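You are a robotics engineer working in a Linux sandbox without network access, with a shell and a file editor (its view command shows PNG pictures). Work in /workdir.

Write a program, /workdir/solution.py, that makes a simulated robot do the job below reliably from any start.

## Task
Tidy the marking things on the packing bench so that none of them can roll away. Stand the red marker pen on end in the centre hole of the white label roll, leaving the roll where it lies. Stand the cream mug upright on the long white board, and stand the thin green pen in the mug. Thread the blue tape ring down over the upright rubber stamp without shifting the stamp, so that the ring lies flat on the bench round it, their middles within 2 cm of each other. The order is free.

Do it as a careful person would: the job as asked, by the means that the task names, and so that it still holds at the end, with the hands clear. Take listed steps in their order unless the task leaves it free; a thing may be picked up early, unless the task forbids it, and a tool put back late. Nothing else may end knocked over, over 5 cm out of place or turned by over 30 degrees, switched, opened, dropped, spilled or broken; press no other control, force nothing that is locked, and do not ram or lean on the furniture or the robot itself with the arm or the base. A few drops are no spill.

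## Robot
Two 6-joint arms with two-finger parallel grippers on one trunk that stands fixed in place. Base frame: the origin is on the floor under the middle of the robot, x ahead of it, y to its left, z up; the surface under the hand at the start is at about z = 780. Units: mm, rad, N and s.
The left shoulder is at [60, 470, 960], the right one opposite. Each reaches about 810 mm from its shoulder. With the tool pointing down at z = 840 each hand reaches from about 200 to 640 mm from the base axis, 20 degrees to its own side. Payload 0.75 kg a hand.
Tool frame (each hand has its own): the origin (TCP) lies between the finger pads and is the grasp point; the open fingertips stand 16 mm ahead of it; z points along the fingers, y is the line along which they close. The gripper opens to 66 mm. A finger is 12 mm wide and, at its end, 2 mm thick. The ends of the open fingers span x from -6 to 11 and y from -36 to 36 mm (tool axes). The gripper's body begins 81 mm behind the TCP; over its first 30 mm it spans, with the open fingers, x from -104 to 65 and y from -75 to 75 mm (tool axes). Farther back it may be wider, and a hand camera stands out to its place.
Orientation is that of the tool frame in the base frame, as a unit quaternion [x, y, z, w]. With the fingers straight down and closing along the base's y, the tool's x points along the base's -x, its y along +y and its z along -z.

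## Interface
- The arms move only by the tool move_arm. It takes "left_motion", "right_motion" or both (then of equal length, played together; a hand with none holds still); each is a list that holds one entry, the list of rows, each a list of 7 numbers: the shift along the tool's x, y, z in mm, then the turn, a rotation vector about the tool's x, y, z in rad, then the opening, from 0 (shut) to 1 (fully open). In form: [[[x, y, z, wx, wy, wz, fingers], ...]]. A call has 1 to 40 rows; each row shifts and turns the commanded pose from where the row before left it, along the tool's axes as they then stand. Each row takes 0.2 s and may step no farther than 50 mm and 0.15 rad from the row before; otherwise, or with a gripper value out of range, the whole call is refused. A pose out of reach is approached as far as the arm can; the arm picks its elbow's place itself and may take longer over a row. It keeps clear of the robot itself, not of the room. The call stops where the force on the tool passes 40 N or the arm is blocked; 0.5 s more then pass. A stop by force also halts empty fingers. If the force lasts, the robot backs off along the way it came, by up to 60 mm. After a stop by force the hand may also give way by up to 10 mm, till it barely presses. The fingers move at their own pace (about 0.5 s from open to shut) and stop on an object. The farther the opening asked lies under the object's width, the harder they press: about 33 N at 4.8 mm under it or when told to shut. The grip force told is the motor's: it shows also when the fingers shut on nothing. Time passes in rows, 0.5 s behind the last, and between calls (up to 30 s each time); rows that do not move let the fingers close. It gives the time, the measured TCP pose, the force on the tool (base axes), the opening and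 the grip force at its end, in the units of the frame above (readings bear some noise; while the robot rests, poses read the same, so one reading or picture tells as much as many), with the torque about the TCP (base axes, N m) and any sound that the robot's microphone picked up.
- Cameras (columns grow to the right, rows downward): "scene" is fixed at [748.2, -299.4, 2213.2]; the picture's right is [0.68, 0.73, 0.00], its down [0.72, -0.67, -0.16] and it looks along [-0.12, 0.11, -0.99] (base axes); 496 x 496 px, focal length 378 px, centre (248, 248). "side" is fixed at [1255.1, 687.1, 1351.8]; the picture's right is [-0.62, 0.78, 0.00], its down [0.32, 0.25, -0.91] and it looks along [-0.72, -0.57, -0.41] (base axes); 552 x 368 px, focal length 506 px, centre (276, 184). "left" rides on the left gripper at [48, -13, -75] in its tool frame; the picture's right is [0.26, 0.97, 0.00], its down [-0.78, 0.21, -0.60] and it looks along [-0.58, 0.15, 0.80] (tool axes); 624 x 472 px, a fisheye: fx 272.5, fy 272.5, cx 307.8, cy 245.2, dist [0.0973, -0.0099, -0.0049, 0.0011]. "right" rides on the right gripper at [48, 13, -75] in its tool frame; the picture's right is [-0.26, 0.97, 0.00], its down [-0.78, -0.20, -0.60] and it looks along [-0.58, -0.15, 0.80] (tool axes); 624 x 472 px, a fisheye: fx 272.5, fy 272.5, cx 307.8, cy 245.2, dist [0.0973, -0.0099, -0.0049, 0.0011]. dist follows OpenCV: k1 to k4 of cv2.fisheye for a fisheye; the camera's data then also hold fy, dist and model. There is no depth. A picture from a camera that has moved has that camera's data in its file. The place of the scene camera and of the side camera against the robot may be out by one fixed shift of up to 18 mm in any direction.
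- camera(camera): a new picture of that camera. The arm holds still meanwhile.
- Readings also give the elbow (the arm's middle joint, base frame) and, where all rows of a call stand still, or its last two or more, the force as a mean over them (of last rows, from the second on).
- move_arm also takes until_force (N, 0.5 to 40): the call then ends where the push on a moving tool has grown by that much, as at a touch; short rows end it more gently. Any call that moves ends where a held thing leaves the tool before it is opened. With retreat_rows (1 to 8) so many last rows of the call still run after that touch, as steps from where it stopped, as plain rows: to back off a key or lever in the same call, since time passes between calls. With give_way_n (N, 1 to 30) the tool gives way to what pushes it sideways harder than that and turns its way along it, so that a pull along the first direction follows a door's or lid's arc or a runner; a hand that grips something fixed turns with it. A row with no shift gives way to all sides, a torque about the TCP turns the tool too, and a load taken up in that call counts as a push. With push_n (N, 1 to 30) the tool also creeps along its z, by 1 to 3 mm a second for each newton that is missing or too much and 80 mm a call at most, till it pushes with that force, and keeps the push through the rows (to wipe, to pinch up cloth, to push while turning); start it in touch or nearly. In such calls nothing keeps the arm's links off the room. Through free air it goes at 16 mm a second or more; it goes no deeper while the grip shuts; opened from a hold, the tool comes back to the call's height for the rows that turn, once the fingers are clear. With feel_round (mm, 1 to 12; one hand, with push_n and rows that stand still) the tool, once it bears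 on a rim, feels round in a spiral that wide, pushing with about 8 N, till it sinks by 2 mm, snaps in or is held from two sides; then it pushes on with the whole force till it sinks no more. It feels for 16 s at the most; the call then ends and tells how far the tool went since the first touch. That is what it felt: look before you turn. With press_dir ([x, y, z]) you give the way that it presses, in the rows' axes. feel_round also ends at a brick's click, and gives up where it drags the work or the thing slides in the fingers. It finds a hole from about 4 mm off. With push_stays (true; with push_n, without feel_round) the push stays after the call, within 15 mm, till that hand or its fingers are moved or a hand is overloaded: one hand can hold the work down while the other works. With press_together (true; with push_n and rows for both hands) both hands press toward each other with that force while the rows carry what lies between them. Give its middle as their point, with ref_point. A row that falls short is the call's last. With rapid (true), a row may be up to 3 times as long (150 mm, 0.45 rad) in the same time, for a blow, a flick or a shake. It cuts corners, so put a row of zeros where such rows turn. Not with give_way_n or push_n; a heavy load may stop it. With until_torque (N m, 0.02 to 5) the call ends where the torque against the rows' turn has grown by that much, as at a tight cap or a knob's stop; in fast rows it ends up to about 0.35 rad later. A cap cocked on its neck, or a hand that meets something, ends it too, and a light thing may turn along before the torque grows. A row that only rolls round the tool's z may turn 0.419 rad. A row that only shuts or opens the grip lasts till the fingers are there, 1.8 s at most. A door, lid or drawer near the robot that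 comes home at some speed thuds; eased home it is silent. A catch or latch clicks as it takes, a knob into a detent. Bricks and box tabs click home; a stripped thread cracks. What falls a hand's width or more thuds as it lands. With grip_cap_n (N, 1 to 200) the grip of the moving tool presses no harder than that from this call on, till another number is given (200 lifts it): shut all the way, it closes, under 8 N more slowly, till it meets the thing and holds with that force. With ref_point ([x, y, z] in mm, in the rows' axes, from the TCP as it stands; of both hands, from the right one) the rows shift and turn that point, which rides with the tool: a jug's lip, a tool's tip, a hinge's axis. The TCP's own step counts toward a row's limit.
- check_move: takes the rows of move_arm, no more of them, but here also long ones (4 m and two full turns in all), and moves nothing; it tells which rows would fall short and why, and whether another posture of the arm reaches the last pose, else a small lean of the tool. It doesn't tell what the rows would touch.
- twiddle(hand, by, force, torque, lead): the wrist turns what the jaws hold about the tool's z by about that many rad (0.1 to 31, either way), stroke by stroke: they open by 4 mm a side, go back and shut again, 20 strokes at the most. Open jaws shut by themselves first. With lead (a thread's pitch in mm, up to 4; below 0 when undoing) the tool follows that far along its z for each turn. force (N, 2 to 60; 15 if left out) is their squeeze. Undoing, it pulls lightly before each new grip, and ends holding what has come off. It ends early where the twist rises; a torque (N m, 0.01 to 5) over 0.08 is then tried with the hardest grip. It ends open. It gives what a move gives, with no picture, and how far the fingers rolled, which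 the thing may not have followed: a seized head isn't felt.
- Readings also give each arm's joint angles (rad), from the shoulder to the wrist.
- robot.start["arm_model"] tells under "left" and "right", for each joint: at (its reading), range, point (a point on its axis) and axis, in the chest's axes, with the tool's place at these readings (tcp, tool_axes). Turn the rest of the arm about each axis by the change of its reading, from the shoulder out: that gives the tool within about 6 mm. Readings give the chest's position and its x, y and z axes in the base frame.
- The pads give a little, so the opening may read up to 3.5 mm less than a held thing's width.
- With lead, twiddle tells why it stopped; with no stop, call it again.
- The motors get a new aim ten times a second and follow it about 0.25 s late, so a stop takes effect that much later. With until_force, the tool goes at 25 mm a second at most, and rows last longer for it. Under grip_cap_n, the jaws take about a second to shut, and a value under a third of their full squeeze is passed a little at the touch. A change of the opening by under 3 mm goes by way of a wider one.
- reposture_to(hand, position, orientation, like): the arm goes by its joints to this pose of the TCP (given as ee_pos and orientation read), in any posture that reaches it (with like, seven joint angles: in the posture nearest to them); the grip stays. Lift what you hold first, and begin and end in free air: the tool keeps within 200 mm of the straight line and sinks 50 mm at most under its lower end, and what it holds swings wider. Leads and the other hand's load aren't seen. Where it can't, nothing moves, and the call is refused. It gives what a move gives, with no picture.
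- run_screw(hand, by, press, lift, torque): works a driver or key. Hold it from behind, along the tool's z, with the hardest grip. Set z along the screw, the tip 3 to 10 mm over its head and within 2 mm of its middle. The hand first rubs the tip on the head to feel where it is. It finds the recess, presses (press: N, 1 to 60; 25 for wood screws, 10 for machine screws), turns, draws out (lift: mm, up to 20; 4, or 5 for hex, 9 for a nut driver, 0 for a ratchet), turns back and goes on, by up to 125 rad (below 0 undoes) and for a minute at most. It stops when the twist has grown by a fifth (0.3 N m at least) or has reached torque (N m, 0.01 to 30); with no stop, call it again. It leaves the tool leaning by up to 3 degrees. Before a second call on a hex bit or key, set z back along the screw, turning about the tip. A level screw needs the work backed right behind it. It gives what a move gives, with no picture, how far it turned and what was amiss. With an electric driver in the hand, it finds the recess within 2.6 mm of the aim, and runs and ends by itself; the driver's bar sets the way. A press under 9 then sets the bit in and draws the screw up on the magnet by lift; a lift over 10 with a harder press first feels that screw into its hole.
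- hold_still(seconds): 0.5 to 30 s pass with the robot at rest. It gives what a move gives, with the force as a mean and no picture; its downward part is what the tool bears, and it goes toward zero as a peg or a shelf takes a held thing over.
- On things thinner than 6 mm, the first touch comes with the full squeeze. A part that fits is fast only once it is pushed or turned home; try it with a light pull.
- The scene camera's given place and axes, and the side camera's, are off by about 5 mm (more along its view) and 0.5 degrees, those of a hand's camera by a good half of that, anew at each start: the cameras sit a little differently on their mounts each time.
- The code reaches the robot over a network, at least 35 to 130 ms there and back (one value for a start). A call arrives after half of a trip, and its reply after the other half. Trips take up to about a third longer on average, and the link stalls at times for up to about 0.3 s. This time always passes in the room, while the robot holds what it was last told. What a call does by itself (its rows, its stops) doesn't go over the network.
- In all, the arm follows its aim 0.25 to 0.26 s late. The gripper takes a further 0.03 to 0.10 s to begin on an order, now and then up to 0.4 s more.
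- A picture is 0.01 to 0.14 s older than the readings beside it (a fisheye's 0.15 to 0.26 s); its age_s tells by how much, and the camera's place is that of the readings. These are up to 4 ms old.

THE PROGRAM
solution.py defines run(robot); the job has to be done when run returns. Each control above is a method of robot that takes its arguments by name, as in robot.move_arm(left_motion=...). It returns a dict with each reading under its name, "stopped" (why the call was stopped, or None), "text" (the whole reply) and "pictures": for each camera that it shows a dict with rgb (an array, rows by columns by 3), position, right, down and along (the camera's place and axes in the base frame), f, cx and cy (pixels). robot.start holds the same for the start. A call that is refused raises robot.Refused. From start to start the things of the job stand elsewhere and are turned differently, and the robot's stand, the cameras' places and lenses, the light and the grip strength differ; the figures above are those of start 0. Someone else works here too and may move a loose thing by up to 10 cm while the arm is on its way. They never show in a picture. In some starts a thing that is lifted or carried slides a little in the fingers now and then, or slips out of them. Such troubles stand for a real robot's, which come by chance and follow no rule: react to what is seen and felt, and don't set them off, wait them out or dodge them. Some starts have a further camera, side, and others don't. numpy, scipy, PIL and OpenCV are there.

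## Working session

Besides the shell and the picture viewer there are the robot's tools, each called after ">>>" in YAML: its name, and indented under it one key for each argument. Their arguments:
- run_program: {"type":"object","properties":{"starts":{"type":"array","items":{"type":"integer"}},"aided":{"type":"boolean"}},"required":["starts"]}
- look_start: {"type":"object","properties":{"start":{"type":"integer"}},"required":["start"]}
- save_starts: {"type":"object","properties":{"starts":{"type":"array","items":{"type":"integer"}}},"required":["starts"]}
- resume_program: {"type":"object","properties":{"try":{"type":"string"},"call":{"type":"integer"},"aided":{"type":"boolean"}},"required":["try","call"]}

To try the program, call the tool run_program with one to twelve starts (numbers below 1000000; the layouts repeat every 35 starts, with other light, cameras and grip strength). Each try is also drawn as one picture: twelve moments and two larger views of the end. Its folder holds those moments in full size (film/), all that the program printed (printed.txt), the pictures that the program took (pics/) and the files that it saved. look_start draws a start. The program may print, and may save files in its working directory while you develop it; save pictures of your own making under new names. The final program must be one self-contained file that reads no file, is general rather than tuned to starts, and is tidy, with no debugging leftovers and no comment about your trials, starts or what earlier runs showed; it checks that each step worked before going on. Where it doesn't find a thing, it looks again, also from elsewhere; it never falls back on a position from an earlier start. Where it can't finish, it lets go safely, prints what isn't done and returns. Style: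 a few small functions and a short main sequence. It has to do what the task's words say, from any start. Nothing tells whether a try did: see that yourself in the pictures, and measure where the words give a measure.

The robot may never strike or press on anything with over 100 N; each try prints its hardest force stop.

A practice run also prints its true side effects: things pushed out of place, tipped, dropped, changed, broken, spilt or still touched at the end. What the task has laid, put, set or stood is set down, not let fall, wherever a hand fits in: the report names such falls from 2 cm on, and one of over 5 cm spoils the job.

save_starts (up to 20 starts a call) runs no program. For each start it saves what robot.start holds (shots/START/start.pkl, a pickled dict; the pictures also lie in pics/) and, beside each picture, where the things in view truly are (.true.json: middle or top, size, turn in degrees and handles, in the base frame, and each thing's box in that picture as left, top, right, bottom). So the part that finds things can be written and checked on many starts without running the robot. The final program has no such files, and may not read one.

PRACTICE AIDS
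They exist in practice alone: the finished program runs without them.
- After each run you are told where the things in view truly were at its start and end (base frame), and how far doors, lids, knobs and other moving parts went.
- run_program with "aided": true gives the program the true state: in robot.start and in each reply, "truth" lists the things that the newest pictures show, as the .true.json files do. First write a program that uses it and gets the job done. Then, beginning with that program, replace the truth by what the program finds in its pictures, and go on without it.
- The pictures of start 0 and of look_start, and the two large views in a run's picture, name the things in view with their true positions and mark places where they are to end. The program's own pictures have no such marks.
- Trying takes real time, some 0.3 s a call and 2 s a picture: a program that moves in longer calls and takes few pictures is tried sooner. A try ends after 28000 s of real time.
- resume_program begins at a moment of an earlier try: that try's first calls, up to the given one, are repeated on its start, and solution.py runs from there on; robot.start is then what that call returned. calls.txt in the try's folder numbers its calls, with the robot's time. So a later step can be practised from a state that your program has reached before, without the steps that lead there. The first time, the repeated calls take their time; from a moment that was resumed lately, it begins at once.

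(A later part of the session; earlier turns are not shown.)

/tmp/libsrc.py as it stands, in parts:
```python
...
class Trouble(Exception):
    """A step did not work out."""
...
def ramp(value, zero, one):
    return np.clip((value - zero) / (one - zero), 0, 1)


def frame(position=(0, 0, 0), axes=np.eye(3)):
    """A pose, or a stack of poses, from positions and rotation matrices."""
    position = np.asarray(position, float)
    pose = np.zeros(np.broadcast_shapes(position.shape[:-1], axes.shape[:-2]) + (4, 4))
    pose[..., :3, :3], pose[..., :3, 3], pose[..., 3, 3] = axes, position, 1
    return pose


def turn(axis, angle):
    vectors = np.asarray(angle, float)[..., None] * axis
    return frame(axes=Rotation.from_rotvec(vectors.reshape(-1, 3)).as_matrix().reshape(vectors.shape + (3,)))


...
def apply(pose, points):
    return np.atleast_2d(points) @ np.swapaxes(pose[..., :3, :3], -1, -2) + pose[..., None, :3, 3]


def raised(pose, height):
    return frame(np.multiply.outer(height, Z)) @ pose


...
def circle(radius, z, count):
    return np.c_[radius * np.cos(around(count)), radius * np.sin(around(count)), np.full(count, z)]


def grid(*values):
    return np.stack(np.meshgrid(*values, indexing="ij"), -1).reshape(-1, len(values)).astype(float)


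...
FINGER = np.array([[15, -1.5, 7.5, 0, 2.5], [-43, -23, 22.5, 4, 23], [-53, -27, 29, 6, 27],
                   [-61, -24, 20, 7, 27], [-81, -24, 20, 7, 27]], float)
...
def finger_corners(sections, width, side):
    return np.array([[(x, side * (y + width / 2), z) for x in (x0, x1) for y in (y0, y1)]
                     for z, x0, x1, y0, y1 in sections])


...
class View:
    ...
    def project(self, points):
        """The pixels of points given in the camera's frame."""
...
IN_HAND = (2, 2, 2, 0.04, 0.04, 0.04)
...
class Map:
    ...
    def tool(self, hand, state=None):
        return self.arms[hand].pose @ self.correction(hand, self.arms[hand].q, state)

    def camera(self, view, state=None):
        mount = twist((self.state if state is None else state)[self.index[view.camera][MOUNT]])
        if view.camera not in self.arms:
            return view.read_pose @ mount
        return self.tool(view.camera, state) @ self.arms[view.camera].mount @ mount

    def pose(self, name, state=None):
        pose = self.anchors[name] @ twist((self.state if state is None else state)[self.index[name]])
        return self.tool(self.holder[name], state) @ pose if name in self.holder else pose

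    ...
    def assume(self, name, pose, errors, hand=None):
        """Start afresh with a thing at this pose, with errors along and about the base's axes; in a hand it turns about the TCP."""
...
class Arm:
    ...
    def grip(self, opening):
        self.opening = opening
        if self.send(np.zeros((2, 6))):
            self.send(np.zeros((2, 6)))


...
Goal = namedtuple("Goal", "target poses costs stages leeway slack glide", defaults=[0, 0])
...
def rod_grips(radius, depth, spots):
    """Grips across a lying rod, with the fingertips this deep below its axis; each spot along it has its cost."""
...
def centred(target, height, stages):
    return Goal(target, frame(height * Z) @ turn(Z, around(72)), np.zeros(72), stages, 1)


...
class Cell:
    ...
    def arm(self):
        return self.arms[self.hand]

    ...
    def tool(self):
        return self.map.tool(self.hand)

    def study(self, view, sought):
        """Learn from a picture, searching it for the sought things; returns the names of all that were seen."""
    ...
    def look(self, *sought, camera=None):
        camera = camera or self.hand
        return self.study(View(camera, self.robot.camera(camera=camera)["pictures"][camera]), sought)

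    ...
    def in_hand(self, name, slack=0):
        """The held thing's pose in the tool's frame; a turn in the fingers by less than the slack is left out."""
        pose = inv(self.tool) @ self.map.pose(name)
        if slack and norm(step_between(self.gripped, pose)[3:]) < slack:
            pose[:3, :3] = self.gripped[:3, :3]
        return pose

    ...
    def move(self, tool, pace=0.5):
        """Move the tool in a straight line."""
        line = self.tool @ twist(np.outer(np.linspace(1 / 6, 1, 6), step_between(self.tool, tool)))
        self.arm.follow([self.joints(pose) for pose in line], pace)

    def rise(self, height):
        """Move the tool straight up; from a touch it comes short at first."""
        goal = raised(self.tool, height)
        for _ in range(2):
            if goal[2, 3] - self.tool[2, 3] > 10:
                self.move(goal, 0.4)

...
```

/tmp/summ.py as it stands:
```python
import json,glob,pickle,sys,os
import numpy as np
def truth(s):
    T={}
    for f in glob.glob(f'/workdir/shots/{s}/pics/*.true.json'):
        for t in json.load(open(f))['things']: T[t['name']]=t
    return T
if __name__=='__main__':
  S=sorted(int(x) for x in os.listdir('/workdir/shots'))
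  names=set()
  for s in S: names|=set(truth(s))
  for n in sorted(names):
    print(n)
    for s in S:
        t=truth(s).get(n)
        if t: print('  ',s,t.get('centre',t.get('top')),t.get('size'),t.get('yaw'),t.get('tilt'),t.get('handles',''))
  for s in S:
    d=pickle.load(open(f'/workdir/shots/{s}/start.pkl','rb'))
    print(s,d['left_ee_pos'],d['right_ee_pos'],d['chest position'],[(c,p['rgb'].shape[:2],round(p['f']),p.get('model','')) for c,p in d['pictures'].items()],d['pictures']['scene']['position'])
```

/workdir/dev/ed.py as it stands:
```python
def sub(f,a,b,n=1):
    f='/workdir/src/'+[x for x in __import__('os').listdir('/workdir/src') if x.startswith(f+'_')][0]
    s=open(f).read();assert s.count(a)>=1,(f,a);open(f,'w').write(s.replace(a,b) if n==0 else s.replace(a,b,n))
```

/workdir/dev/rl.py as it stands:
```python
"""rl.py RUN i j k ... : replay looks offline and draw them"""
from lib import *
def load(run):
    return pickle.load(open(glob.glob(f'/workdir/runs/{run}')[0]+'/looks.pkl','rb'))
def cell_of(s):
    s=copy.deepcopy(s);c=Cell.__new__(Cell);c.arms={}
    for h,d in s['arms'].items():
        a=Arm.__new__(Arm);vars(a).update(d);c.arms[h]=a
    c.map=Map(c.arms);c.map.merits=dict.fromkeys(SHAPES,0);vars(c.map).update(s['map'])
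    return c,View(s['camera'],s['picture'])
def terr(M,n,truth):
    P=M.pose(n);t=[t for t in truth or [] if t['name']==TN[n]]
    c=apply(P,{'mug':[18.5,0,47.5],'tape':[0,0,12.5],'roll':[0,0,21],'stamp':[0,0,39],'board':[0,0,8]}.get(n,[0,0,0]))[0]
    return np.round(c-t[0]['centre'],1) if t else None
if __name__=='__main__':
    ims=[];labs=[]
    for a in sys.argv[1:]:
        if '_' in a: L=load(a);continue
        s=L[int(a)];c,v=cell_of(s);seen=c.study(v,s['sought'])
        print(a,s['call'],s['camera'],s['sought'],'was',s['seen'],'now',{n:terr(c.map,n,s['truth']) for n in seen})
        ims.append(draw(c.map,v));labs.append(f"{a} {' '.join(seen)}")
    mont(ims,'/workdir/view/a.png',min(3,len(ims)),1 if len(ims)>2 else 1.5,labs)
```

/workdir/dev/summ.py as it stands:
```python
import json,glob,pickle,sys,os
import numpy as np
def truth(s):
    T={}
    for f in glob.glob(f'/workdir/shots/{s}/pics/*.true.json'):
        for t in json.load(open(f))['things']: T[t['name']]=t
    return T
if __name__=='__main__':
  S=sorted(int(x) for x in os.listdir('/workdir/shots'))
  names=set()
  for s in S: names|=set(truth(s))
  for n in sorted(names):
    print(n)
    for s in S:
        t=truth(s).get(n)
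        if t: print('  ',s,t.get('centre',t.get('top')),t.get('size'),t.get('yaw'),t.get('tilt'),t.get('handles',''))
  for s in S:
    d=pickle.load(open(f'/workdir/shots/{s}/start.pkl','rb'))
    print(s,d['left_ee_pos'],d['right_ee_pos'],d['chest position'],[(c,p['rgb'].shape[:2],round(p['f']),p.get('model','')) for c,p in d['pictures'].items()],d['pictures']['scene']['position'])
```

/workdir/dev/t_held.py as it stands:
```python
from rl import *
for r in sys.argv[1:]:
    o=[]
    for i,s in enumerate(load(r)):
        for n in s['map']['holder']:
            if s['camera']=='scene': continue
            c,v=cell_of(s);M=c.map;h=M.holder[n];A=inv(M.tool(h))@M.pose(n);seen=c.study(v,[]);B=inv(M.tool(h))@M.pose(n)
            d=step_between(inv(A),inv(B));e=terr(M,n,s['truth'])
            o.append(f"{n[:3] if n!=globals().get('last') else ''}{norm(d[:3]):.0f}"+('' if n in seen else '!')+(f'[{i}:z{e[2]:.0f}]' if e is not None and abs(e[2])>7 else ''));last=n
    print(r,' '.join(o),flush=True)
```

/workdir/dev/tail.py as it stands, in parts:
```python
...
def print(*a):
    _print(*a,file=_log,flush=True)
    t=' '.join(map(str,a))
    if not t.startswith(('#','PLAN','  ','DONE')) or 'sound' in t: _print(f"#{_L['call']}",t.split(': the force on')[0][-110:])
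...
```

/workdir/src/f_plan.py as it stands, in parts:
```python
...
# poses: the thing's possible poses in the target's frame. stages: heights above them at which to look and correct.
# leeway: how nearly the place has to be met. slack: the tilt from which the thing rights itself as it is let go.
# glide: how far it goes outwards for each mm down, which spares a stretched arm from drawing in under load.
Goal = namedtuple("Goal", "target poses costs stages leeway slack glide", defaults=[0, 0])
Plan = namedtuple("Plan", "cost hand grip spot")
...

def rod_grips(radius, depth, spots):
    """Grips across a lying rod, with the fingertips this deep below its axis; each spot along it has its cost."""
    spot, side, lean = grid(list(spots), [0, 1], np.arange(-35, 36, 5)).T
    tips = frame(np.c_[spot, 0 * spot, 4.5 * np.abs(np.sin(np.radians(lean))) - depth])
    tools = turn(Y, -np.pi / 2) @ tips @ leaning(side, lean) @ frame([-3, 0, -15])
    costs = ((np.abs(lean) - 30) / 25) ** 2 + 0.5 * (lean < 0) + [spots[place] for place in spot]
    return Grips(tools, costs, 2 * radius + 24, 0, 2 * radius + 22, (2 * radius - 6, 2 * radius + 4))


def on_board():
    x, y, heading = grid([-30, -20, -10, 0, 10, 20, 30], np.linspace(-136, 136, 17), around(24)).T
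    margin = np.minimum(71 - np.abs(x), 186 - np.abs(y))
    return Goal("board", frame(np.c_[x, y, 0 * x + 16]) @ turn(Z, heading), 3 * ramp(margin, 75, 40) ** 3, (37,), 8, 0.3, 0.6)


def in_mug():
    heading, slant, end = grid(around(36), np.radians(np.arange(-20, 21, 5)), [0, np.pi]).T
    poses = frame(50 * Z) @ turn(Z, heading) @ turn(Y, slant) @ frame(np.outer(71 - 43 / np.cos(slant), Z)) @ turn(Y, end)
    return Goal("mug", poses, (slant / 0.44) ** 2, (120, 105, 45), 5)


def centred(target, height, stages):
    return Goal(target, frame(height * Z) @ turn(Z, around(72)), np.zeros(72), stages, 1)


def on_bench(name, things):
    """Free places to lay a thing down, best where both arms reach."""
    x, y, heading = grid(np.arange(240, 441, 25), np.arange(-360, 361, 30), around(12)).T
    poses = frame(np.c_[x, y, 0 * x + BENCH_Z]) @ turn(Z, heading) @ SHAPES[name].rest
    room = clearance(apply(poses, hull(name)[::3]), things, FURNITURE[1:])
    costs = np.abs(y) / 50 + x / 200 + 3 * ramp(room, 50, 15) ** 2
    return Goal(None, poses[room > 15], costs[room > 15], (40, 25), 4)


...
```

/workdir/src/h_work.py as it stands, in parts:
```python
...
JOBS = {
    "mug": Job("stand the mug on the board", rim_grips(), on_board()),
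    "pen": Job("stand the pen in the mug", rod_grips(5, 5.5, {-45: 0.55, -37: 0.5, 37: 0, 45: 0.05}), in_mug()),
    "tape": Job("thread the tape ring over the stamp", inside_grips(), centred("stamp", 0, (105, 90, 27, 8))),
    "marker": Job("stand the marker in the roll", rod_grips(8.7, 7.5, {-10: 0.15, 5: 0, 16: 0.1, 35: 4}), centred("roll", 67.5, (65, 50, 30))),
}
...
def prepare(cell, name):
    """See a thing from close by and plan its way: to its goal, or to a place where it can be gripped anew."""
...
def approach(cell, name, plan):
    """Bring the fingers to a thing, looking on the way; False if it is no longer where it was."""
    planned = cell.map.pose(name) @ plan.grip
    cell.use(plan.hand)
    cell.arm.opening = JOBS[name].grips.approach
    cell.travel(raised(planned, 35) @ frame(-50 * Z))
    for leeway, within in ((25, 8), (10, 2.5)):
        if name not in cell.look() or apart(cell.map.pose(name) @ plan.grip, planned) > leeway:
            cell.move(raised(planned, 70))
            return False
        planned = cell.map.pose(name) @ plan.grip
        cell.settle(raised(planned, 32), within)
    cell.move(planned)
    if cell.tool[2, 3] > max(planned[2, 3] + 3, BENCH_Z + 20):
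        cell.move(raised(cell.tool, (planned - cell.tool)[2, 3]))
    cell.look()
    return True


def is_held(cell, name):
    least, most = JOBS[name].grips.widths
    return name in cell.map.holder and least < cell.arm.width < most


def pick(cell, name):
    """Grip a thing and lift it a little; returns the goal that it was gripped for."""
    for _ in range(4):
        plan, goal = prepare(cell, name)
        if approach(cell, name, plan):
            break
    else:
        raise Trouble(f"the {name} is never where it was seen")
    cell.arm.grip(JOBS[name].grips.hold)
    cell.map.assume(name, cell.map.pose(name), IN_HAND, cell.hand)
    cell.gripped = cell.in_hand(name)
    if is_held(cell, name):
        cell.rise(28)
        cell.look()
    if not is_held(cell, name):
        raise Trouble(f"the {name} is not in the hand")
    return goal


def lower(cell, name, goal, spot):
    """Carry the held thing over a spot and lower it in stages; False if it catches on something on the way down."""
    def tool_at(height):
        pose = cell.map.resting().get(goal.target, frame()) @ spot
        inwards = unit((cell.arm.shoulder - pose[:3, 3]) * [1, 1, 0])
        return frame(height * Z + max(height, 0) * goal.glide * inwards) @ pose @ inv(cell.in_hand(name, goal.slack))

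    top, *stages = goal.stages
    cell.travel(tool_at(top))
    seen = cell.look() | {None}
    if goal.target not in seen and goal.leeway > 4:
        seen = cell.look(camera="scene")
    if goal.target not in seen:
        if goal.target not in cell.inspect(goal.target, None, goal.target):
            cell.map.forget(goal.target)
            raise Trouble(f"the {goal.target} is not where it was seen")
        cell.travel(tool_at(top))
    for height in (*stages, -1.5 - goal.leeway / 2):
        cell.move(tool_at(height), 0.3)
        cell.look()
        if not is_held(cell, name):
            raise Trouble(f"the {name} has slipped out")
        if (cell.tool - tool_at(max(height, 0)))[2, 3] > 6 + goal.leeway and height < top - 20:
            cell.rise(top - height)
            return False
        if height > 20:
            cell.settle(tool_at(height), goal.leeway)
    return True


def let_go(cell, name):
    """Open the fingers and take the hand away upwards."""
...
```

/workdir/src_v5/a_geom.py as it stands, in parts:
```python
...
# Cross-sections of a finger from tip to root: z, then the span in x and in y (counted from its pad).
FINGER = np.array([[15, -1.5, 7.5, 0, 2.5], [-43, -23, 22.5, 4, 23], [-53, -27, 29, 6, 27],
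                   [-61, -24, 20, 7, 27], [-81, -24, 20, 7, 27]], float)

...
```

View /workdir/view/a.png

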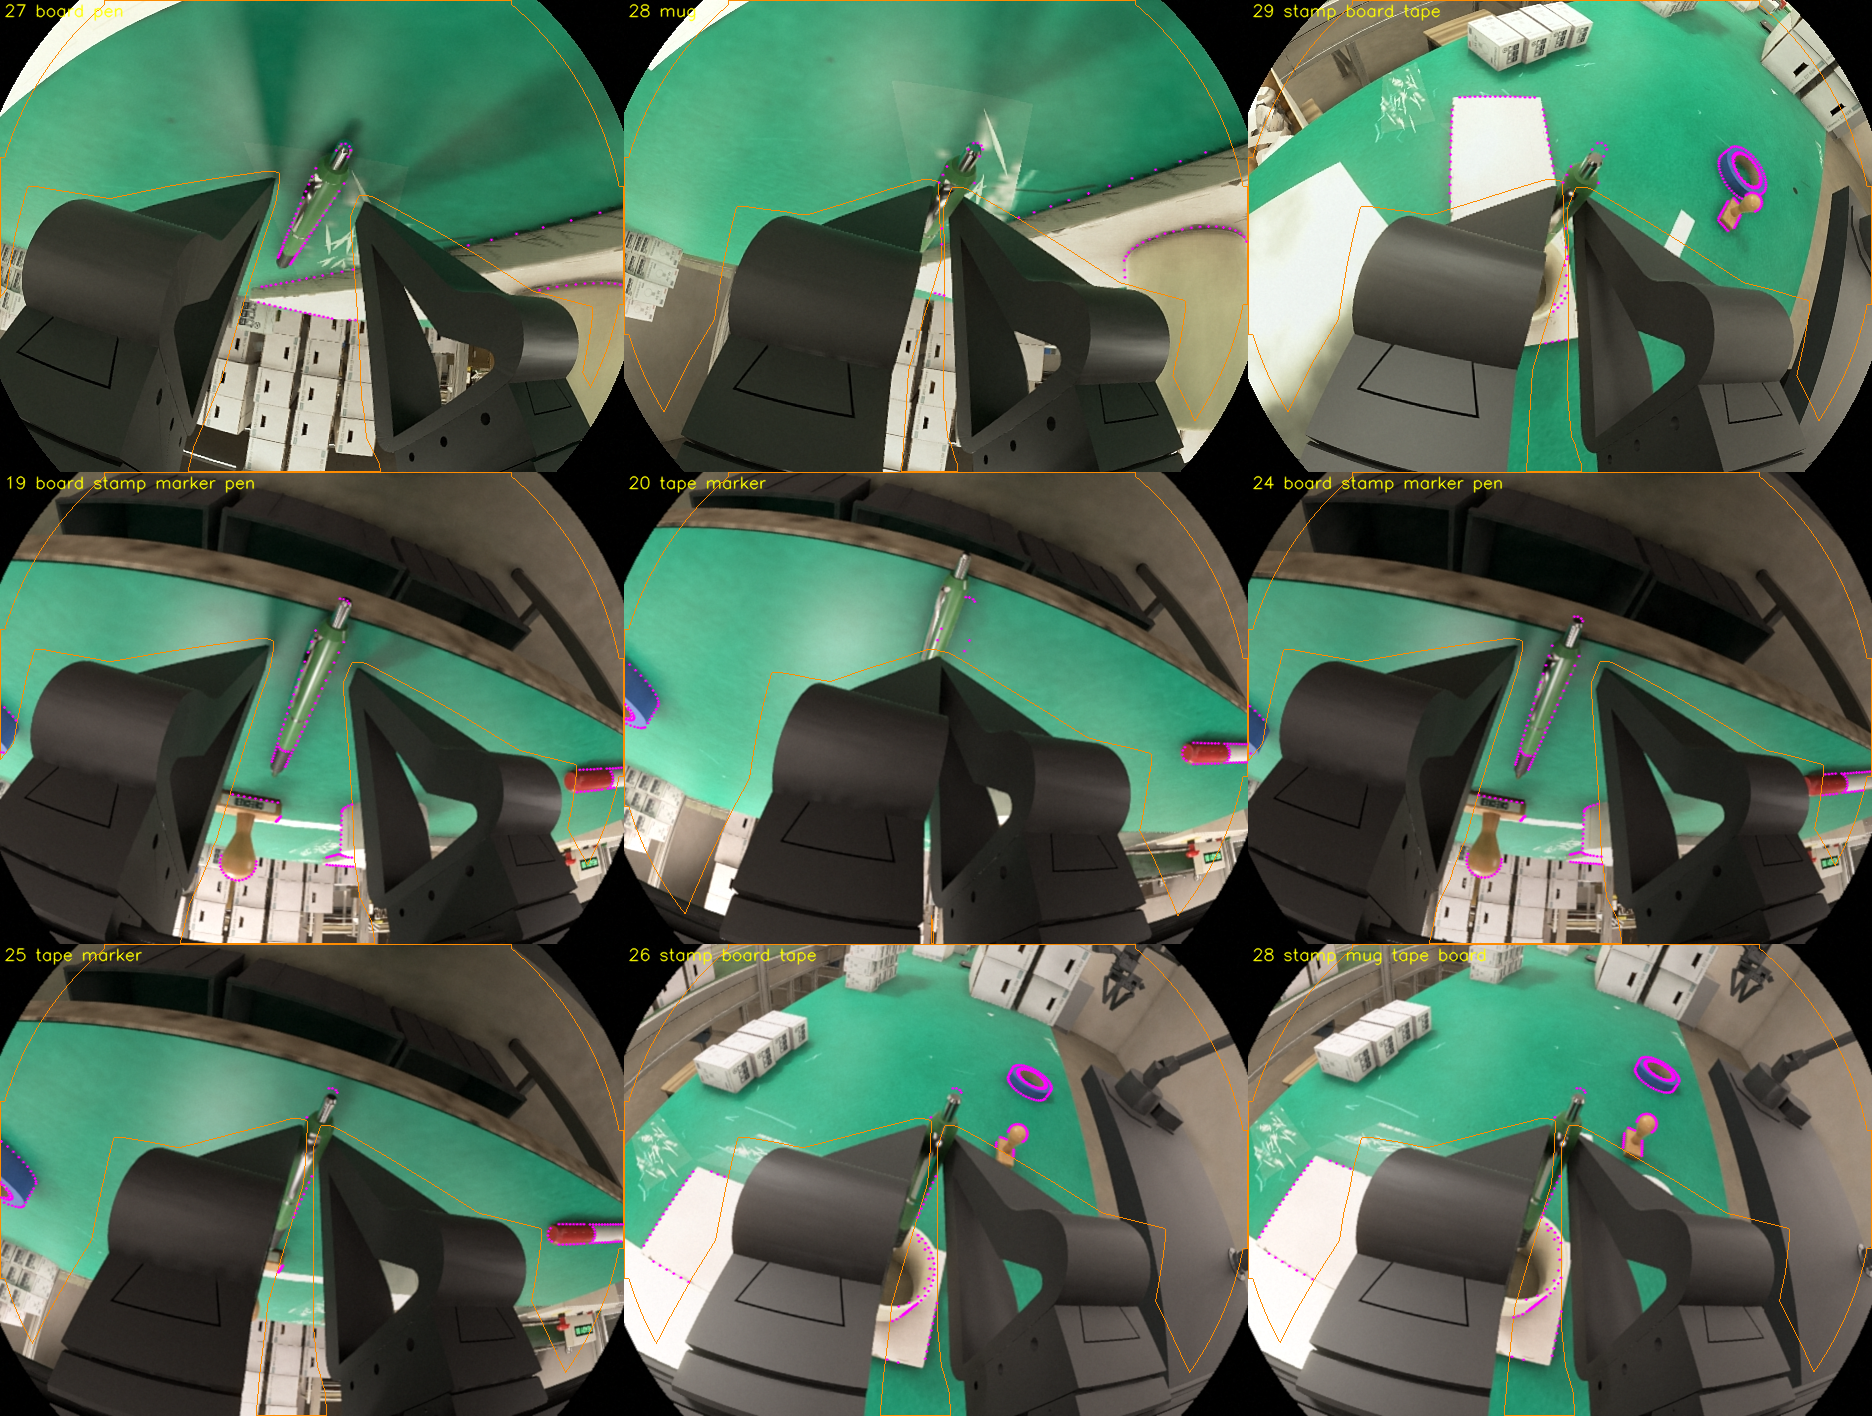

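```bash
cd /workdir; grep -h "PLAN \(left\|right\) mug" runs/02[1-6]*/log.txt | awk '{c=$4; if (c>0.9) print}' | sed 's/\[ */[/g; s/  */ /g' | cut -c1-170; cat dev/t_plan.py
```

```text
PLAN left mug 3.5 lean -20 [-1.33 1. 0.88 0.36 1.21 -1.46] grip [-11. 0. -47.] -> [605. 197. 919.] 70 [-0.17 0.8 1.26 -1.4 1.13 -1.17] 0.2s
PLAN left mug 1.13 lean 15 [-0.94 0.79 1.28 -0.27 1.17 -1.15] grip [-9. 0. -44.] -> [720. 215. 917.] -81 [-0.53 0.92 1.16 2.01 0.67 -2.23] 0.1s
PLAN left mug 2.01 lean 5 [-1.16 0.45 1.89 0.08 0.72 2.48] grip [-10. 0. 41.] -> [705. 267. 917.] -76 [-0.1 0.85 1.24 -1.75 0.77 2.07] 2.2s
PLAN left mug 1.7 lean 10 [-1.09 0.56 1.71 -0.13 0.73 -2.53] grip [-10. 0. 51.] -> [680. 95. 923.] -87 [-0.67 0.97 1.11 2.26 0.65 -2.4 ] 0.1s
PLAN left mug 1.5 lean -15 [-1.19 0.73 1.38 0.17 0.81 -0.6 ] grip [-11. 0. -38.] -> [657. 257. 915.] 71 [-0.1 0.76 1.36 -1.57 0.88 -1.11] 0.8s
PLAN right mug 5.74 lean 20 [1.01 0.53 1.81 0.31 0.51 2.44] grip [-9. 0. -53.] -> [598. 88. 916.] -91 [0.74 1.17 0.77 2.57 0.44 -2.63] 0.1s
PLAN left mug 1.48 lean -15 [-1.17 0.8 1.24 0.08 0.85 -0.29] grip [-11. 0. -38.] -> [610. 80. 915.] 71 [-0.41 0.84 1.21 -1.58 0.75 -1.21] 0.0s
PLAN right mug 2.67 lean 10 [1.14 0.71 1.4 -0.17 1.11 -0.98] grip [-10. 0. -51.] -> [600. 56. 924.] -90 [0.68 1.08 0.94 2.42 0.57 -2.53] 0.2s
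PLAN left mug 2.88 lean -35 [-1.22 1.05 0.85 0.65 1.21 -1.63] grip [-11. 0. -51.] -> [602. 244. 928.] 55 [-0.14 0.63 1.37 -1.11 0.98 -1.4 ] 0.0s
PLAN left mug 1.74 lean -15 [-1.2 0.54 1.74 0.09 0.6 -0.26] grip [-11. 0. -38.] -> [667. 300. 911.] 70 [-0.53 0.79 1.3 1.49 0.96 1.14] 1.2s
PLAN left mug 1.44 lean 10 [-1.26 0.76 1.31 0.19 1.01 1.84] grip [-10. 0. -43.] -> [703. 290. 919.] -76 [-0.05 0.85 1.24 -1.71 0.85 2.06] 1.6s
PLAN left mug 1.59 lean -15 [-1.01 0.48 1.86 0.11 0.54 -0.3 ] grip [-11. 0. -46.] -> [736. 333. 919.] 81 [-0. 0.9 1.19 -1.89 0.79 -0.96] 0.6s
PLAN left mug 1.85 lean 5 [-1.16 0.46 1.89 0.08 0.73 2.48] grip [-10. 0. 41.] -> [707. 270. 917.] -76 [-0.09 0.87 1.21 -1.72 0.81 2.06] 2.2s
PLAN left mug 1.01 lean 4 [-1.15 0.4 1.86 0.04 0.81 2.5 ] grip [-10. -0. 38.] -> [706. 271. 914.] -78 [-0.09 0.88 1.22 -1.79 0.83 2.13] 0.1s
PLAN left mug 1.76 lean 10 [-1.09 0.56 1.7 -0.13 0.73 -2.53] grip [-10. 0. 51.] -> [676. 80. 923.] -87 [-0.69 0.97 1.1 2.28 0.62 -2.42] 0.1s
PLAN left mug 1.68 lean -15 [-1.14 0.46 1.89 0.03 0.52 -0.09] grip [-11. 0. -38.] -> [645. 216. 915.] 71 [-0.67 0.82 1.24 1.48 0.98 1.17] 1.3s
PLAN left mug 1.58 lean -15 [-1.13 0.52 1.8 -0.2 0.6 0.59] grip [-11. -0. 38.] -> [639. 162. 915.] 71 [-0.73 0.85 1.19 1.5 0.91 1.22] 0.6s
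PLAN left mug 1.38 lean 10 [-1.12 0.64 1.56 -0.11 0.79 -2.62] grip [-10. 0. 43.] -> [641. 162. 920.] -76 [-0.74 0.86 1.2 1.62 0.95 -2.02] 0.2s
PLAN left mug 1.52 lean -15 [-1.18 0.66 1.53 -0.15 0.72 0.49] grip [-11. 0. -38.] -> [639. 162. 915.] 71 [-0.73 0.85 1.19 1.5 0.91 1.22] 0.0s
PLAN left mug 1.31 lean 10 [-1.06 0.5 1.82 -0.14 0.68 -2.53] grip [-10. 0. -43.] -> [641. 162. 920.] -76 [-0.74 0.86 1.2 1.62 0.95 -2.02] 0.4s
PLAN left mug 1.67 lean -15 [-1.25 0.75 1.34 0.07 0.79 -0.25] grip [-11. -0. 38.] -> [642. 168. 915.] 71 [-0.26 0.8 1.28 -1.58 0.81 -1.16] 0.0s
PLAN left mug 2.83 lean -10 [-1.22 0.86 1.12 0.04 0.99 -0.19] grip [-11. 0. 45.] -> [646. 164. 922.] -91 [-0.74 0.96 1.19 1.93 1.11 -2.25] 0.7s
PLAN left mug 1.68 lean -15 [-1.29 0.83 1.19 0.22 0.94 -0.89] grip [-11. 0. -46.] -> [640. 173. 922.] 76 [-0.24 0.8 1.32 -1.72 0.87 -1.04] 0.0s
PLAN left mug 1.6 lean -15 [-1.27 0.75 1.34 0.23 0.87 -0.88] grip [-11. -0. 38.] -> [642. 168. 915.] 71 [-0.26 0.8 1.28 -1.58 0.81 -1.16] 0.0s
PLAN left mug 1.15 lean -20 [-0.77 0.61 1.64 -0.18 0.56 0.41] grip [-11. -0. 39.] -> [634. 160. 916.] 71 [-0.74 0.83 1.21 1.5 0.92 1.21] 0.8s
PLAN left mug 1.7 lean -15 [-1.25 0.85 1.14 0.21 0.96 -0.83] grip [-11. -0. 46.] -> [640. 173. 922.] 76 [-0.24 0.8 1.32 -1.72 0.87 -1.04] 0.0s
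PLAN left mug 3.72 lean -20 [-1.37 1. 0.87 0.36 1.22 -1.49] grip [-11. 0. -47.] -> [639. 173. 924.] 71 [-0.25 0.77 1.3 -1.57 0.82 -1.17] 0.2s
PLAN left mug 1.89 lean -15 [-1.3 0.53 1.77 0.35 0.8 -1.54] grip [-11. -0. 38.] -> [642. 168. 915.] 71 [-0.26 0.8 1.28 -1.58 0.81 -1.16] 3.1s
PLAN left mug 1.62 lean -15 [-1.23 0.85 1.15 0.06 0.88 -0.21] grip [-11. -0. 46.] -> [634. 160. 922.] 76 [-0.75 0.84 1.23 1.62 0.96 1.11] 0.0s
PLAN left mug 2.79 lean 25 [-1. 0.57 1.77 -0.5 0.49 -2.17] grip [-9. 0. -54.] -> [629. 159. 929.] -71 [-0.75 0.8 1.22 1.48 0.93 -1.91] 0.3s
PLAN left mug 4.29 lean -20 [-1.33 1.03 0.81 0.36 1.24 -1.44] grip [-11. 0. -47.] -> [639. 173. 924.] 71 [-0.25 0.77 1.3 -1.57 0.82 -1.17] 0.0s
PLAN left mug 1.62 lean -20 [-1.19 0.85 1.16 0.07 0.78 -0.18] grip [-11. -0. 39.] -> [634. 160. 916.] 71 [-0.74 0.83 1.21 1.5 0.92 1.21] 0.0s
PLAN left mug 1.22 lean -20 [-0.81 0.57 1.72 -0.16 0.52 0.36] grip [-11. 0. -39.] -> [634. 160. 916.] 71 [-0.74 0.83 1.21 1.5 0.92 1.21] 0.1s
PLAN left mug 1.1 lean 20 [-0.85 0.55 1.76 0.23 0.51 2.63] grip [-9. 0. 45.] -> [640. 171. 921.] -71 [-0.25 0.78 1.29 -1.58 0.82 1.97] 0.4s
PLAN left mug 3.24 lean -35 [-1.33 1.07 0.82 0.65 1.18 -1.56] grip [-11. -0. 51.] -> [637. 179. 926.] 61 [-0.26 0.73 1.26 -1.26 0.78 -1.46] 0.0s
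PLAN left mug 4.35 lean -15 [-1.34 0.94 0.98 0.22 1.06 -0.91] grip [-11. -0. 38.] -> [642. 168. 915.] 71 [-0.26 0.8 1.28 -1.58 0.81 -1.16] 0.0s
PLAN left mug 1.64 lean -20 [-1.18 0.88 1.1 -0.17 0.84 0.48] grip [-11. -0. 47.] -> [633. 160. 924.] 71 [-0.74 0.82 1.21 1.49 0.92 1.23] 0.0s
PLAN left mug 1.02 lean 15 [-0.82 0.49 1.86 -0.37 0.75 -1.6 ] grip [-9. 0. 44.] -> [635. 161. 920.] -76 [-0.75 0.85 1.22 1.62 0.96 -2.03] 1.0s
PLAN left mug 3.36 lean -20 [-1.31 1. 0.88 0.36 1.2 -1.45] grip [-11. 0. -39.] -> [602. 201. 911.] 70 [-0.16 0.82 1.25 -1.38 1.16 -1.15] 0.4s
PLAN left mug 3.79 lean -20 [-1.33 1.01 0.85 0.36 1.23 -1.47] grip [-11. 0. -47.] -> [603. 201. 919.] 70 [-0.16 0.81 1.24 -1.37 1.16 -1.18] 0.2s
PLAN left mug 1.82 lean 10 [-1.09 0.56 1.71 -0.13 0.73 -2.54] grip [-10. 0. 51.] -> [698. 115. 924.] -87 [-0.62 0.97 1.1 2.31 0.61 -2.44] 0.1s
PLAN left mug 1.99 lean -15 [-1.19 0.74 1.37 0.17 0.81 -0.61] grip [-11. 0. -38.] -> [659. 258. 915.] 71 [-0.08 0.81 1.26 -1.48 0.98 -1.17] 1.2s
PLAN left mug 1.81 lean -35 [-0.65 0.94 1.07 0.38 0.58 -0.62] grip [-11. 0. -43.] -> [654. 263. 920.] 56 [-0.14 0.67 1.33 -1.14 0.73 -1.55] 0.0s
PLAN left mug 1.94 lean -10 [-1.2 0.5 1.8 0.18 0.71 -0.87] grip [-11. 0. 45.] -> [728. 257. 918.] 87 [-0.14 0.94 1.2 -2.14 0.78 -0.78] 0.9s
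PLAN left mug 1.94 lean -10 [-1.2 0.5 1.81 0.18 0.71 -0.87] grip [-11. 0. 45.] -> [732. 253. 919.] 81 [-0.15 0.92 1.16 -1.99 0.69 -0.93] 1.2s
PLAN left mug 1.94 lean -10 [-1.2 0.5 1.81 0.18 0.71 -0.87] grip [-11. 0. 45.] -> [732. 252. 920.] 81 [-0.15 0.92 1.16 -1.99 0.68 -0.93] 1.1s
PLAN left mug 1.59 lean 10 [-1.24 0.7 1.44 0.21 0.99 1.6 ] grip [-10. 0. 51.] -> [660. 102. 925.] -86 [-0.35 0.98 1.08 -1.96 0.84 2.19] 1.8s
PLAN left mug 1.68 lean 15 [-0.93 0.78 1.29 -0.27 1.16 -1.16] grip [-9. 0. -44.] -> [733. 221. 916.] -82 [-0.5 0.95 1.11 2.03 0.65 -2.23] 0.7s
PLAN left mug 1.77 lean 10 [-1.09 0.56 1.71 -0.13 0.73 -2.53] grip [-10. 0. 51.] -> [680. 89. 924.] -87 [-0.67 0.96 1.12 2.32 0.62 -2.45] 0.1s
from lib import *
from summ import truth
def tposes(T):
    P={}
    for n in SHAPES:
        if TN[n] in T:
            p,y=truthxy(T[TN[n]]);P[n]=frame([*p,780])@turn(Z,np.radians(y))@SHAPES[n].rest
    return P
def desc(T):
    return f'p{T[:3,3].round()} lean{np.degrees(np.arccos(-T[2,2]))*np.sign(T[2,0]):.0f}'
if __name__=='__main__':
  for s in map(int,sys.argv[2:]):
    P=tposes(truth(s));R=FakeRobot(s)
    if 'stamp' not in P: P['stamp']=frame([450,0,780])@turn(Z,np.pi/2)
    arms={h:Arm(R,h) for h in('left','right')}
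    for n in sys.argv[1].split(','):
      for k in range(2):
        t=time.time();J=JOBS[n];oth={k:v for k,v in P.items() if k!=n}
        for G in(J.goal,on_bench(n,oth)):
            p=min([choose(a,P[n],J.grips,G,oth) for a in arms.values()],key=lambda p:p.cost)
            if p.grip is not None: break
        else: print(s,n,'NO PLAN');break
        goal=P.get(G.target,frame())@p.spot;a=arms[p.hand];A,B=P[n]@p.grip,goal@p.grip
        print(s,n,p.hand[0],'' if G.target else 'RELAY',round(p.cost,1),desc(A),'q3',inverse(a.shoulder,A)[2].round(2),'c',clearance(apply(A,finger_points(J.grips.approach)),oth,FURNITURE[1:]).round(),clearance(apply(A,BODY),oth).round(),'->',desc(B),inverse(a.shoulder,B),p.spot[:2,3].round(),'c',clearance(apply(B,finger_points(J.grips.release)),oth,FURNITURE[1:]).round(),clearance(apply(B,BODY),oth).round(),f'{time.time()-t:.1f}s')
        P[n]=goal
        if G.target: break
```

```bash
cd /workdir/dev; cat > t_mask.py <<'E'
from rl import *
import libs_dummy if False else None
E
cat > t_mask.py <<'E'
from rl import *
ims=[]
for r,i in (('024_start47',26),('026_start50',15),('026_start50',29),('026_start50',27)):
    s=load(r)[i];c,v=cell_of(s);c.study(v,[]);M=c.map;h=v.camera;w=c.arms[h].width
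    T=inv(M.camera(v))@M.tool(h);print(r,i,w,inv(T)[:3,3])
    S=3;im=cv2.resize(np.clip(255*(v.picture['rgb'][...,::-1]/255.)**.6,0,255).astype('u1'),None,fx=S,fy=S,interpolation=cv2.INTER_CUBIC)
    for side in (1,-1):
        sec=np.vstack([np.linspace(a,b,9) for a,b in zip(FINGER,FINGER[1:])])
        P=v.project(apply(T,finger_corners(sec,w,side)))
        for k,col in enumerate([(255,0,0),(255,255,0),(0,0,255),(0,255,255)]):
            cv2.polylines(im,[((P[:,k]+.5)*S).astype(np.int32)],False,col,1,cv2.LINE_AA)
            for p in v.project(apply(T,finger_corners(FINGER,w,side)))[:,k]: cv2.circle(im,tuple(int(x) for x in (p+.5)*S),4,col,1)
    ims.append(im[330:,500:1400])
cv2.imwrite('/workdir/view/a.png',cv2.resize(np.hstack(ims),None,fx=.55,fy=.55,interpolation=cv2.INTER_AREA))
E
timeout 200 python3 t_mask.py
```

```text
024_start47 26 8.8 [ 46.18 -13.66 -78.54]
026_start50 15 11.5 [ 45.68 -15.33 -74.89]
026_start50 29 8.6 [ 45.6  -15.36 -75.19]
026_start50 27 33.6 [ 45.61 -15.34 -75.19]
```

View /workdir/view/a.png

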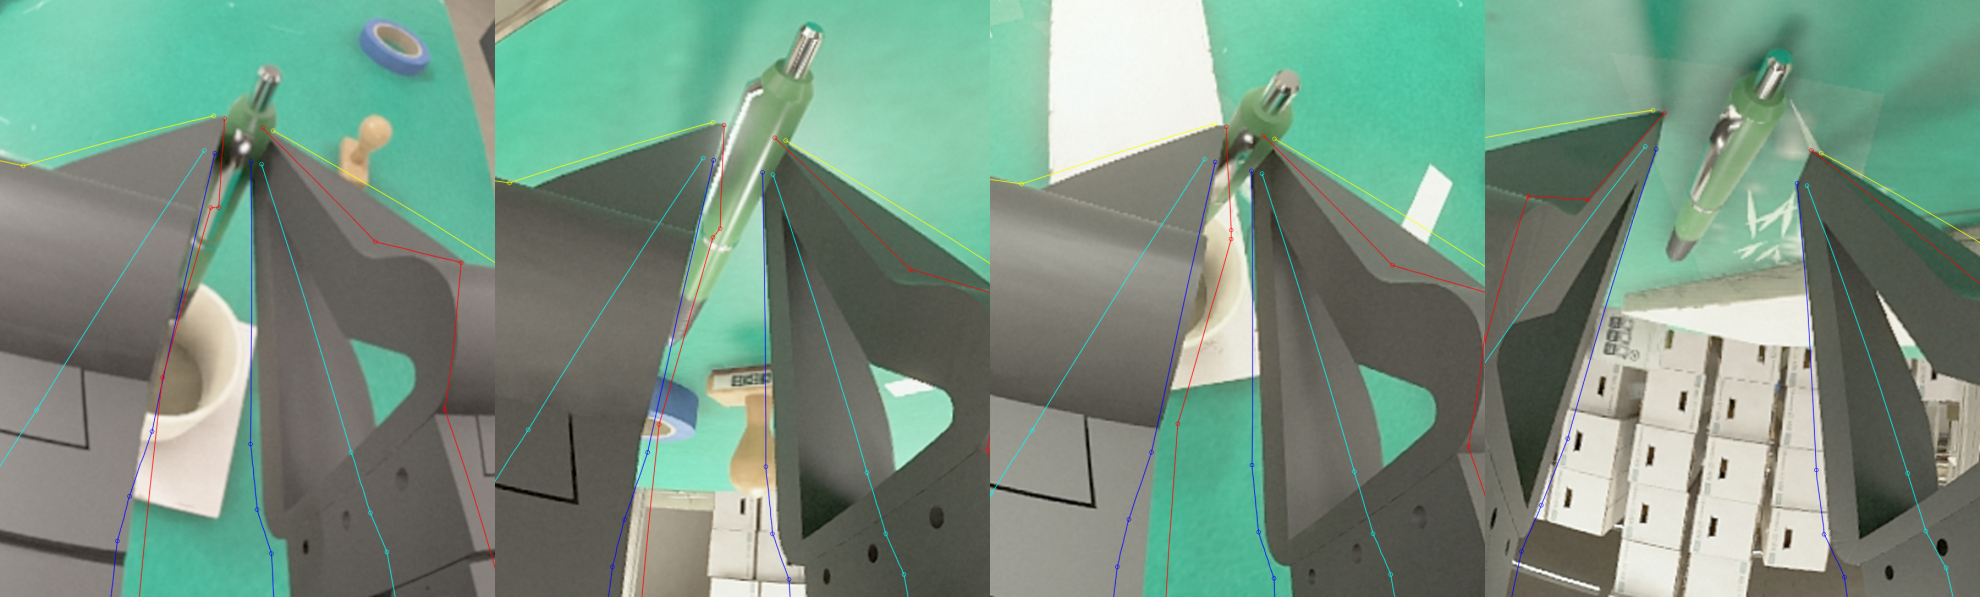

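```bash
cd /workdir; cp -r src src_v6; cd dev; cat > /tmp/e.py <<'E'
from ed import sub
sub('a','''[-43, -23, 22.5, 4, 23], [-53, -27, 29, 6, 27],
                   [-61, -24, 20, 7, 27], [-81, -24, 20, 7, 27]]''','''[-43, -23, 22.5, 5.7, 23], [-53, -27, 29, 7.5, 27],
                   [-61, -24, 20, 8.5, 27], [-81, -24, 20, 8.5, 27]]''')
sub('a','[[15, -1.5, 7.5, 0, 2.5]','[[15, -1.5, 7.5, 0.5, 2.5]')
sub('f','''# leeway: how nearly the place has to be met. slack: the tilt from which the thing rights itself as it is let go.
''','''# leeway: how nearly the place has to be met. narrow: whether the thing has to stay in sight on its way down.
# slack: the tilt from which the thing rights itself as it is let go.
''')
sub('f','"target poses costs stages leeway slack glide", defaults=[0, 0])','"target poses costs stages leeway narrow slack glide", defaults=[False, 0, 0])')
sub('f','''    return Goal("board", frame(np.c_[x, y, 0 * x + 16]) @ turn(Z, heading), 3 * ramp(margin, 75, 40) ** 3, (37,), 8, 0.3, 0.6)''',
'''    poses = frame(np.c_[x, y, 0 * x + 16]) @ turn(Z, heading)
    return Goal("board", poses, 3 * ramp(margin, 75, 40) ** 3, (37,), leeway=8, slack=0.3, glide=0.6)''')
sub('f','(120, 105, 45), 5)','(120, 105, 45), leeway=5, narrow=True)')
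sub('f','np.zeros(72), stages, 1)','np.zeros(72), stages, leeway=1, narrow=True)')
sub('f','costs[room > 15], (40, 25), 4)','costs[room > 15], (40 if name == "mug" else 120, 25), leeway=4)')
sub('f','''    """Grips across a lying rod, with the fingertips this deep below its axis; each spot along it has its cost."""
    spot, side, lean = grid(list(spots), [0, 1], np.arange(-35, 36, 5)).T''','''    """Grips across a lying rod, with the fingertips this deep below its axis; each spot along it has its cost.

    With a negative lean the fingers hide more and more of the rod from the camera.
    """
    spot, side, lean = grid(list(spots), [0, 1], np.arange(least_lean, 36, 5)).T''')
sub('f','def rod_grips(radius, depth, spots):','def rod_grips(radius, depth, least_lean, spots):')
sub('h','rod_grips(5, 5.5, {','rod_grips(5, 5.5, -20, {')
sub('h','''rod_grips(8.7, 7.5, {-10: 0.15, 5: 0, 16: 0.1, 35: 4}), centred(''','''rod_grips(8.7, 7.5, -35, {-10: 0.15, 5: 0, 16: 0.1, 35: 4}),
                  centred(''')
a=open('/workdir/src/h_work.py').read()
i,j=a.index('def pick('),a.index('def lower(')
sub('h',a[i:j],'''def lift(cell, name):
    """Grip a thing and raise it a little; False if it slides too far in the fingers and is put back, or slips out."""
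    rest_z = cell.map.pose(name)[2, 3]
    cell.arm.grip(JOBS[name].grips.hold)
    cell.map.assume(name, cell.map.pose(name), IN_HAND, cell.hand)
    cell.gripped = cell.in_hand(name)
    if is_held(cell, name):
        cell.rise(28)
        cell.look()
    if is_held(cell, name):
        if norm((inv(cell.gripped) - inv(cell.in_hand(name)))[:3, 3]) < 12:
            return True
        cell.move(raised(cell.tool, rest_z - cell.map.pose(name)[2, 3] - 2), 0.3)
    let_go(cell, name)
    return False


def pick(cell, name):
    """Take a thing firmly in one hand; returns the goal that it was gripped for."""
    for _ in range(4):
        plan, goal = prepare(cell, name)
        if approach(cell, name, plan) and lift(cell, name):
            return goal
    raise Trouble(f"the hand gets no hold of the {name}")


''')
sub('h','''False if it catches on something on the way down."""''','''False if it catches or is lost from sight on the way."""''')
sub('h','''        cell.look()
        if not is_held(cell, name):
            raise Trouble(f"the {name} has slipped out")
        if (cell.tool - tool_at(max(height, 0)))[2, 3] > 6 + goal.leeway and height < top - 20:
''','''        lost = name not in cell.look() and goal.narrow and height > 20
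        caught = (cell.tool - tool_at(max(height, 0)))[2, 3] > 6 + goal.leeway and height < top - 20
        if not is_held(cell, name):
            raise Trouble(f"the {name} has slipped out")
        if lost or caught:
''')
E
PYTHONPATH=. python3 /tmp/e.py; (timeout 560 python3 t_held.py $(ls ../runs | grep -E "^024") > /tmp/h1.txt 2>&1 &) ; timeout 560 python3 t_held.py $(ls ../runs | grep -E "^026") > /tmp/h2.txt 2>&1; timeout 300 python3 t_plan.py mug,pen $(seq 0 19) | grep pen | cut -c1-150;  cat /tmp/h1.txt /tmp/h2.txt
```

```text
0 pen l  2.0 p[286. -47. 796.] lean-15 q3 1.31 c 33.0 24.0 -> p[614.  89. 920.] lean75 [-0.38  0.85  1.21 -1.67  0.82 -1.14] [0. 0.] c 20.0 60.0 0.3s
1 pen l  1.0 p[313.  89. 794.] lean25 q3 1.28 c 81.0 33.0 -> p[676. 285. 920.] lean-65 [-0.06  0.76  1.27 -1.38  0.83  1.81] [0. 0.] c 20.0 66.0 1.1s
2 pen l  1.5 p[320.  35. 794.] lean15 q3 1.27 c 16.0 24.0 -> p[699. 195. 921.] lean-88 [-0.59  0.94  1.2   2.11  0.84 -2.46] [0. 0.] c 16.0 60.0 0.6s
3 pen l  3.3 p[364. -45. 794.] lean25 q3 0.84 c 20.0 18.0 -> p[601. 248. 928.] lean-65 [-0.08  0.73  1.29 -1.26  1.18  1.91] [0. 0.] c 28.0 69.0 0.2s
4 pen l  2.4 p[244.  27. 796.] lean-10 q3 1.68 c 13.0 31.0 -> p[673. 303. 911.] lean70 [-0.52  0.78  1.32  1.53  0.9   1.16] [ 5. -1.] c 13.0 48.0 1.4
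5 pen l  2.0 p[252. -24. 795.] lean10 q3 1.29 c 39.0 23.0 -> p[701. 290. 917.] lean-80 [-0.03  0.91  1.18 -1.72  0.96  2.08] [0. 0.] c 13.0 57.0 1.5s
6 pen l  1.3 p[320.  70. 794.] lean20 q3 1.82 c 14.0 35.0 -> p[646. 159. 919.] lean-70 [-0.69  0.79  1.28  1.59  0.74 -1.93] [0. 0.] c 18.0 63.0 0.7s
7 pen l  2.0 p[311.  86. 796.] lean-15 q3 1.86 c 71.0 32.0 -> p[719. 333. 916.] lean75 [-0.42  0.85  1.23  1.71  0.8   0.95] [-2. -1.] c 15.0 42.0 0.8
8 pen l  1.9 p[235.  98. 795.] lean5 q3 1.9 c 12.0 33.0 -> p[710. 274. 915.] lean-75 [-0.09  0.86  1.2  -1.7   0.78  2.02] [4. 2.] c 13.0 48.0 1.1s
9 pen l  1.5 p[258.  46. 795.] lean10 q3 1.72 c 39.0 26.0 -> p[674. 131. 927.] lean-93 [-0.71  1.02  1.08  2.08  0.95 -2.42] [0. 0.] c 21.0 50.0 0.2s
10 pen l  2.2 p[256.  59. 796.] lean-15 q3 1.88 c 22.0 24.0 -> p[648. 214. 913.] lean70 [-0.64  0.76  1.36  1.6   0.81  1.14] [-0.  2.] c 15.0 57.0 1.
11 pen r RELAY 2.5 p[ 245. -186.  794.] lean15 q3 2.15 c 35.0 50.0 -> p[250. -26. 794.] lean15 [1.15 0.84 1.17 0.03 1.39 0.1 ] [265.   0.] c 22.0 25.0
11 pen l  1.1 p[292.  47. 794.] lean25 q3 1.69 c 14.0 25.0 -> p[634. 163. 930.] lean-69 [-0.71  0.74  1.31  1.53  0.77 -1.95] [0. 0.] c 28.0 69.0 0.4s
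12 pen l  4.0 p[263. -83. 796.] lean-20 q3 0.88 c 42.0 17.0 -> p[598. 207. 921.] lean70 [-0.15  0.76  1.32 -1.4   1.12 -1.15] [0. 0.] c 24.0 65.0 0.5s
13 pen l  1.2 p[308.  94. 794.] lean20 q3 1.89 c 28.0 37.0 -> p[639. 228. 919.] lean-70 [-0.66  0.77  1.31  1.48  0.97 -1.96] [0. 0.] c 18.0 63.0 1.0s
14 pen l  0.8 p[311.  -7. 794.] lean15 q3 1.36 c 24.0 24.0 -> p[643. 252. 918.] lean-75 [-0.65  0.85  1.22  1.5   1.13 -2.01] [0. 0.] c 16.0 60.0 0.1s
15 pen l  2.0 p[285. -31. 796.] lean-15 q3 1.37 c 51.0 24.0 -> p[660. 255. 913.] lean70 [-0.11  0.75  1.37 -1.59  0.83 -1.13] [ 0. -2.] c 15.0 55.0 0.
16 pen l  0.6 p[301.  52. 794.] lean25 q3 1.82 c 17.0 36.0 -> p[609. 117. 920.] lean-65 [-0.79  0.78  1.24  1.37  0.8  -1.78] [0. 0.] c 20.0 49.0 0.2s
17 pen l  1.8 p[246.  63. 796.] lean-15 q3 1.85 c 15.0 24.0 -> p[721. 257. 915.] lean80 [-0.11  0.94  1.11 -1.8   0.81 -0.91] [0. 0.] c 12.0 37.0 1.0s
18 pen l  0.9 p[289. -21. 794.] lean15 q3 1.23 c 37.0 24.0 -> p[675. 197. 920.] lean-80 [-0.65  0.89  1.2   1.77  0.89 -2.13] [0. 0.] c 16.0 60.0 0.2s
19 pen l  1.5 p[259.  10. 795.] lean10 q3 1.42 c 41.0 23.0 -> p[647.  81. 921.] lean-82 [-0.41  0.92  1.16 -1.96  0.71  2.32] [-1.  2.] c 15.0 50.0 1.
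024_start36 mug1 0 0 0 pen2 1 1 3 1 tap4 0 0 0 0 0 mar0 2 0 0 0 1
024_start41 mug9 2 1 1 pen5 1 1 2 0! tap1 0 0 0 0 0 mar3 2 0 0 1
024_start42 mug1 1 0 1 pen2 4[17:z-8] 4 17[20:z-20] 2 tap1 0 0 0 0 0 mar2 0 1 0 0 0
024_start43 mug2 1 0 0 pen2 1 0 0 0! tap1 0 0 0 0 0 mar1 0 1 0 0 0
024_start44 mug1 1 1 1 0 0 pen5 2 1 2 0! tap1 0 0 0 0 0 mar2 0 0 0 1 0 0 0 1
024_start45 mug1 1 0 0 pen2 1 2 1 1 tap1 0 0 0 0 0 mar1 0 0 0 0 0
024_start46 mug20 2 0 0 0 pen2 1 1 0 2 1 0 2 0! tap1 0 0 0 0 0 mar2 0 0 0 1
024_start47 mug0 0 0 0 pen0![20:z25] 2 2 2 2 1 tap1 0 0 0 0 0 mar1 0 0 0 0 0
024_start48 mug2 1 0 0 pen3 1 1 2 0! tap2 0 0 0 0 0 mar3 0 0 0 0 0
024_start49 mug18 16 17 1 pen2 2 1 2 1 tap0 0 0 0 0 0 mar3 0 1 0 1
026_start44 mug2 0 0 pen3 14[16:z-9] 18 2[19:z-10] 0! tap0 0 0 0 0 0 mar2 0 0 0 1 1 1 1 1 0
026_start50 mug2 2 0 pen3 0! 0! 0! 0![19:z-20] 1 3 3 2 2 tap1 0 0 0 0 0 mar1 1 0 0 0 1
026_start51 mug2 2[8:z-8] 0 pen2 1 0 1 0 tap1 0 0 0 0 0 mar2 0 1 1 0 1
026_start52 mug1 0 0 pen2 1 0 0 0 tap1 0 0 0 0 0 mar3 0 0 0 2 1 0 0 1 2
026_start53 mug1 1 2 pen3 1 2 1 0! tap1 0 0 0 0 0 mar2 1 2 0 0 0
026_start54 mug3 0 1 pen3 0 1 2 0! tap3 0 0 0 0 0 mar2 0 0 1 0 1
026_start72 mug1 3 1 0 pen4 1 1 1 0! tap0 0 0 0 0 0 mar2 3 3 1 0 0
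026_start79 mug1 0 0 pen3 0 1 2 0! tap1 0 0 0 0 0 mar1 0 0 0 2 0 0 0 0 0
```

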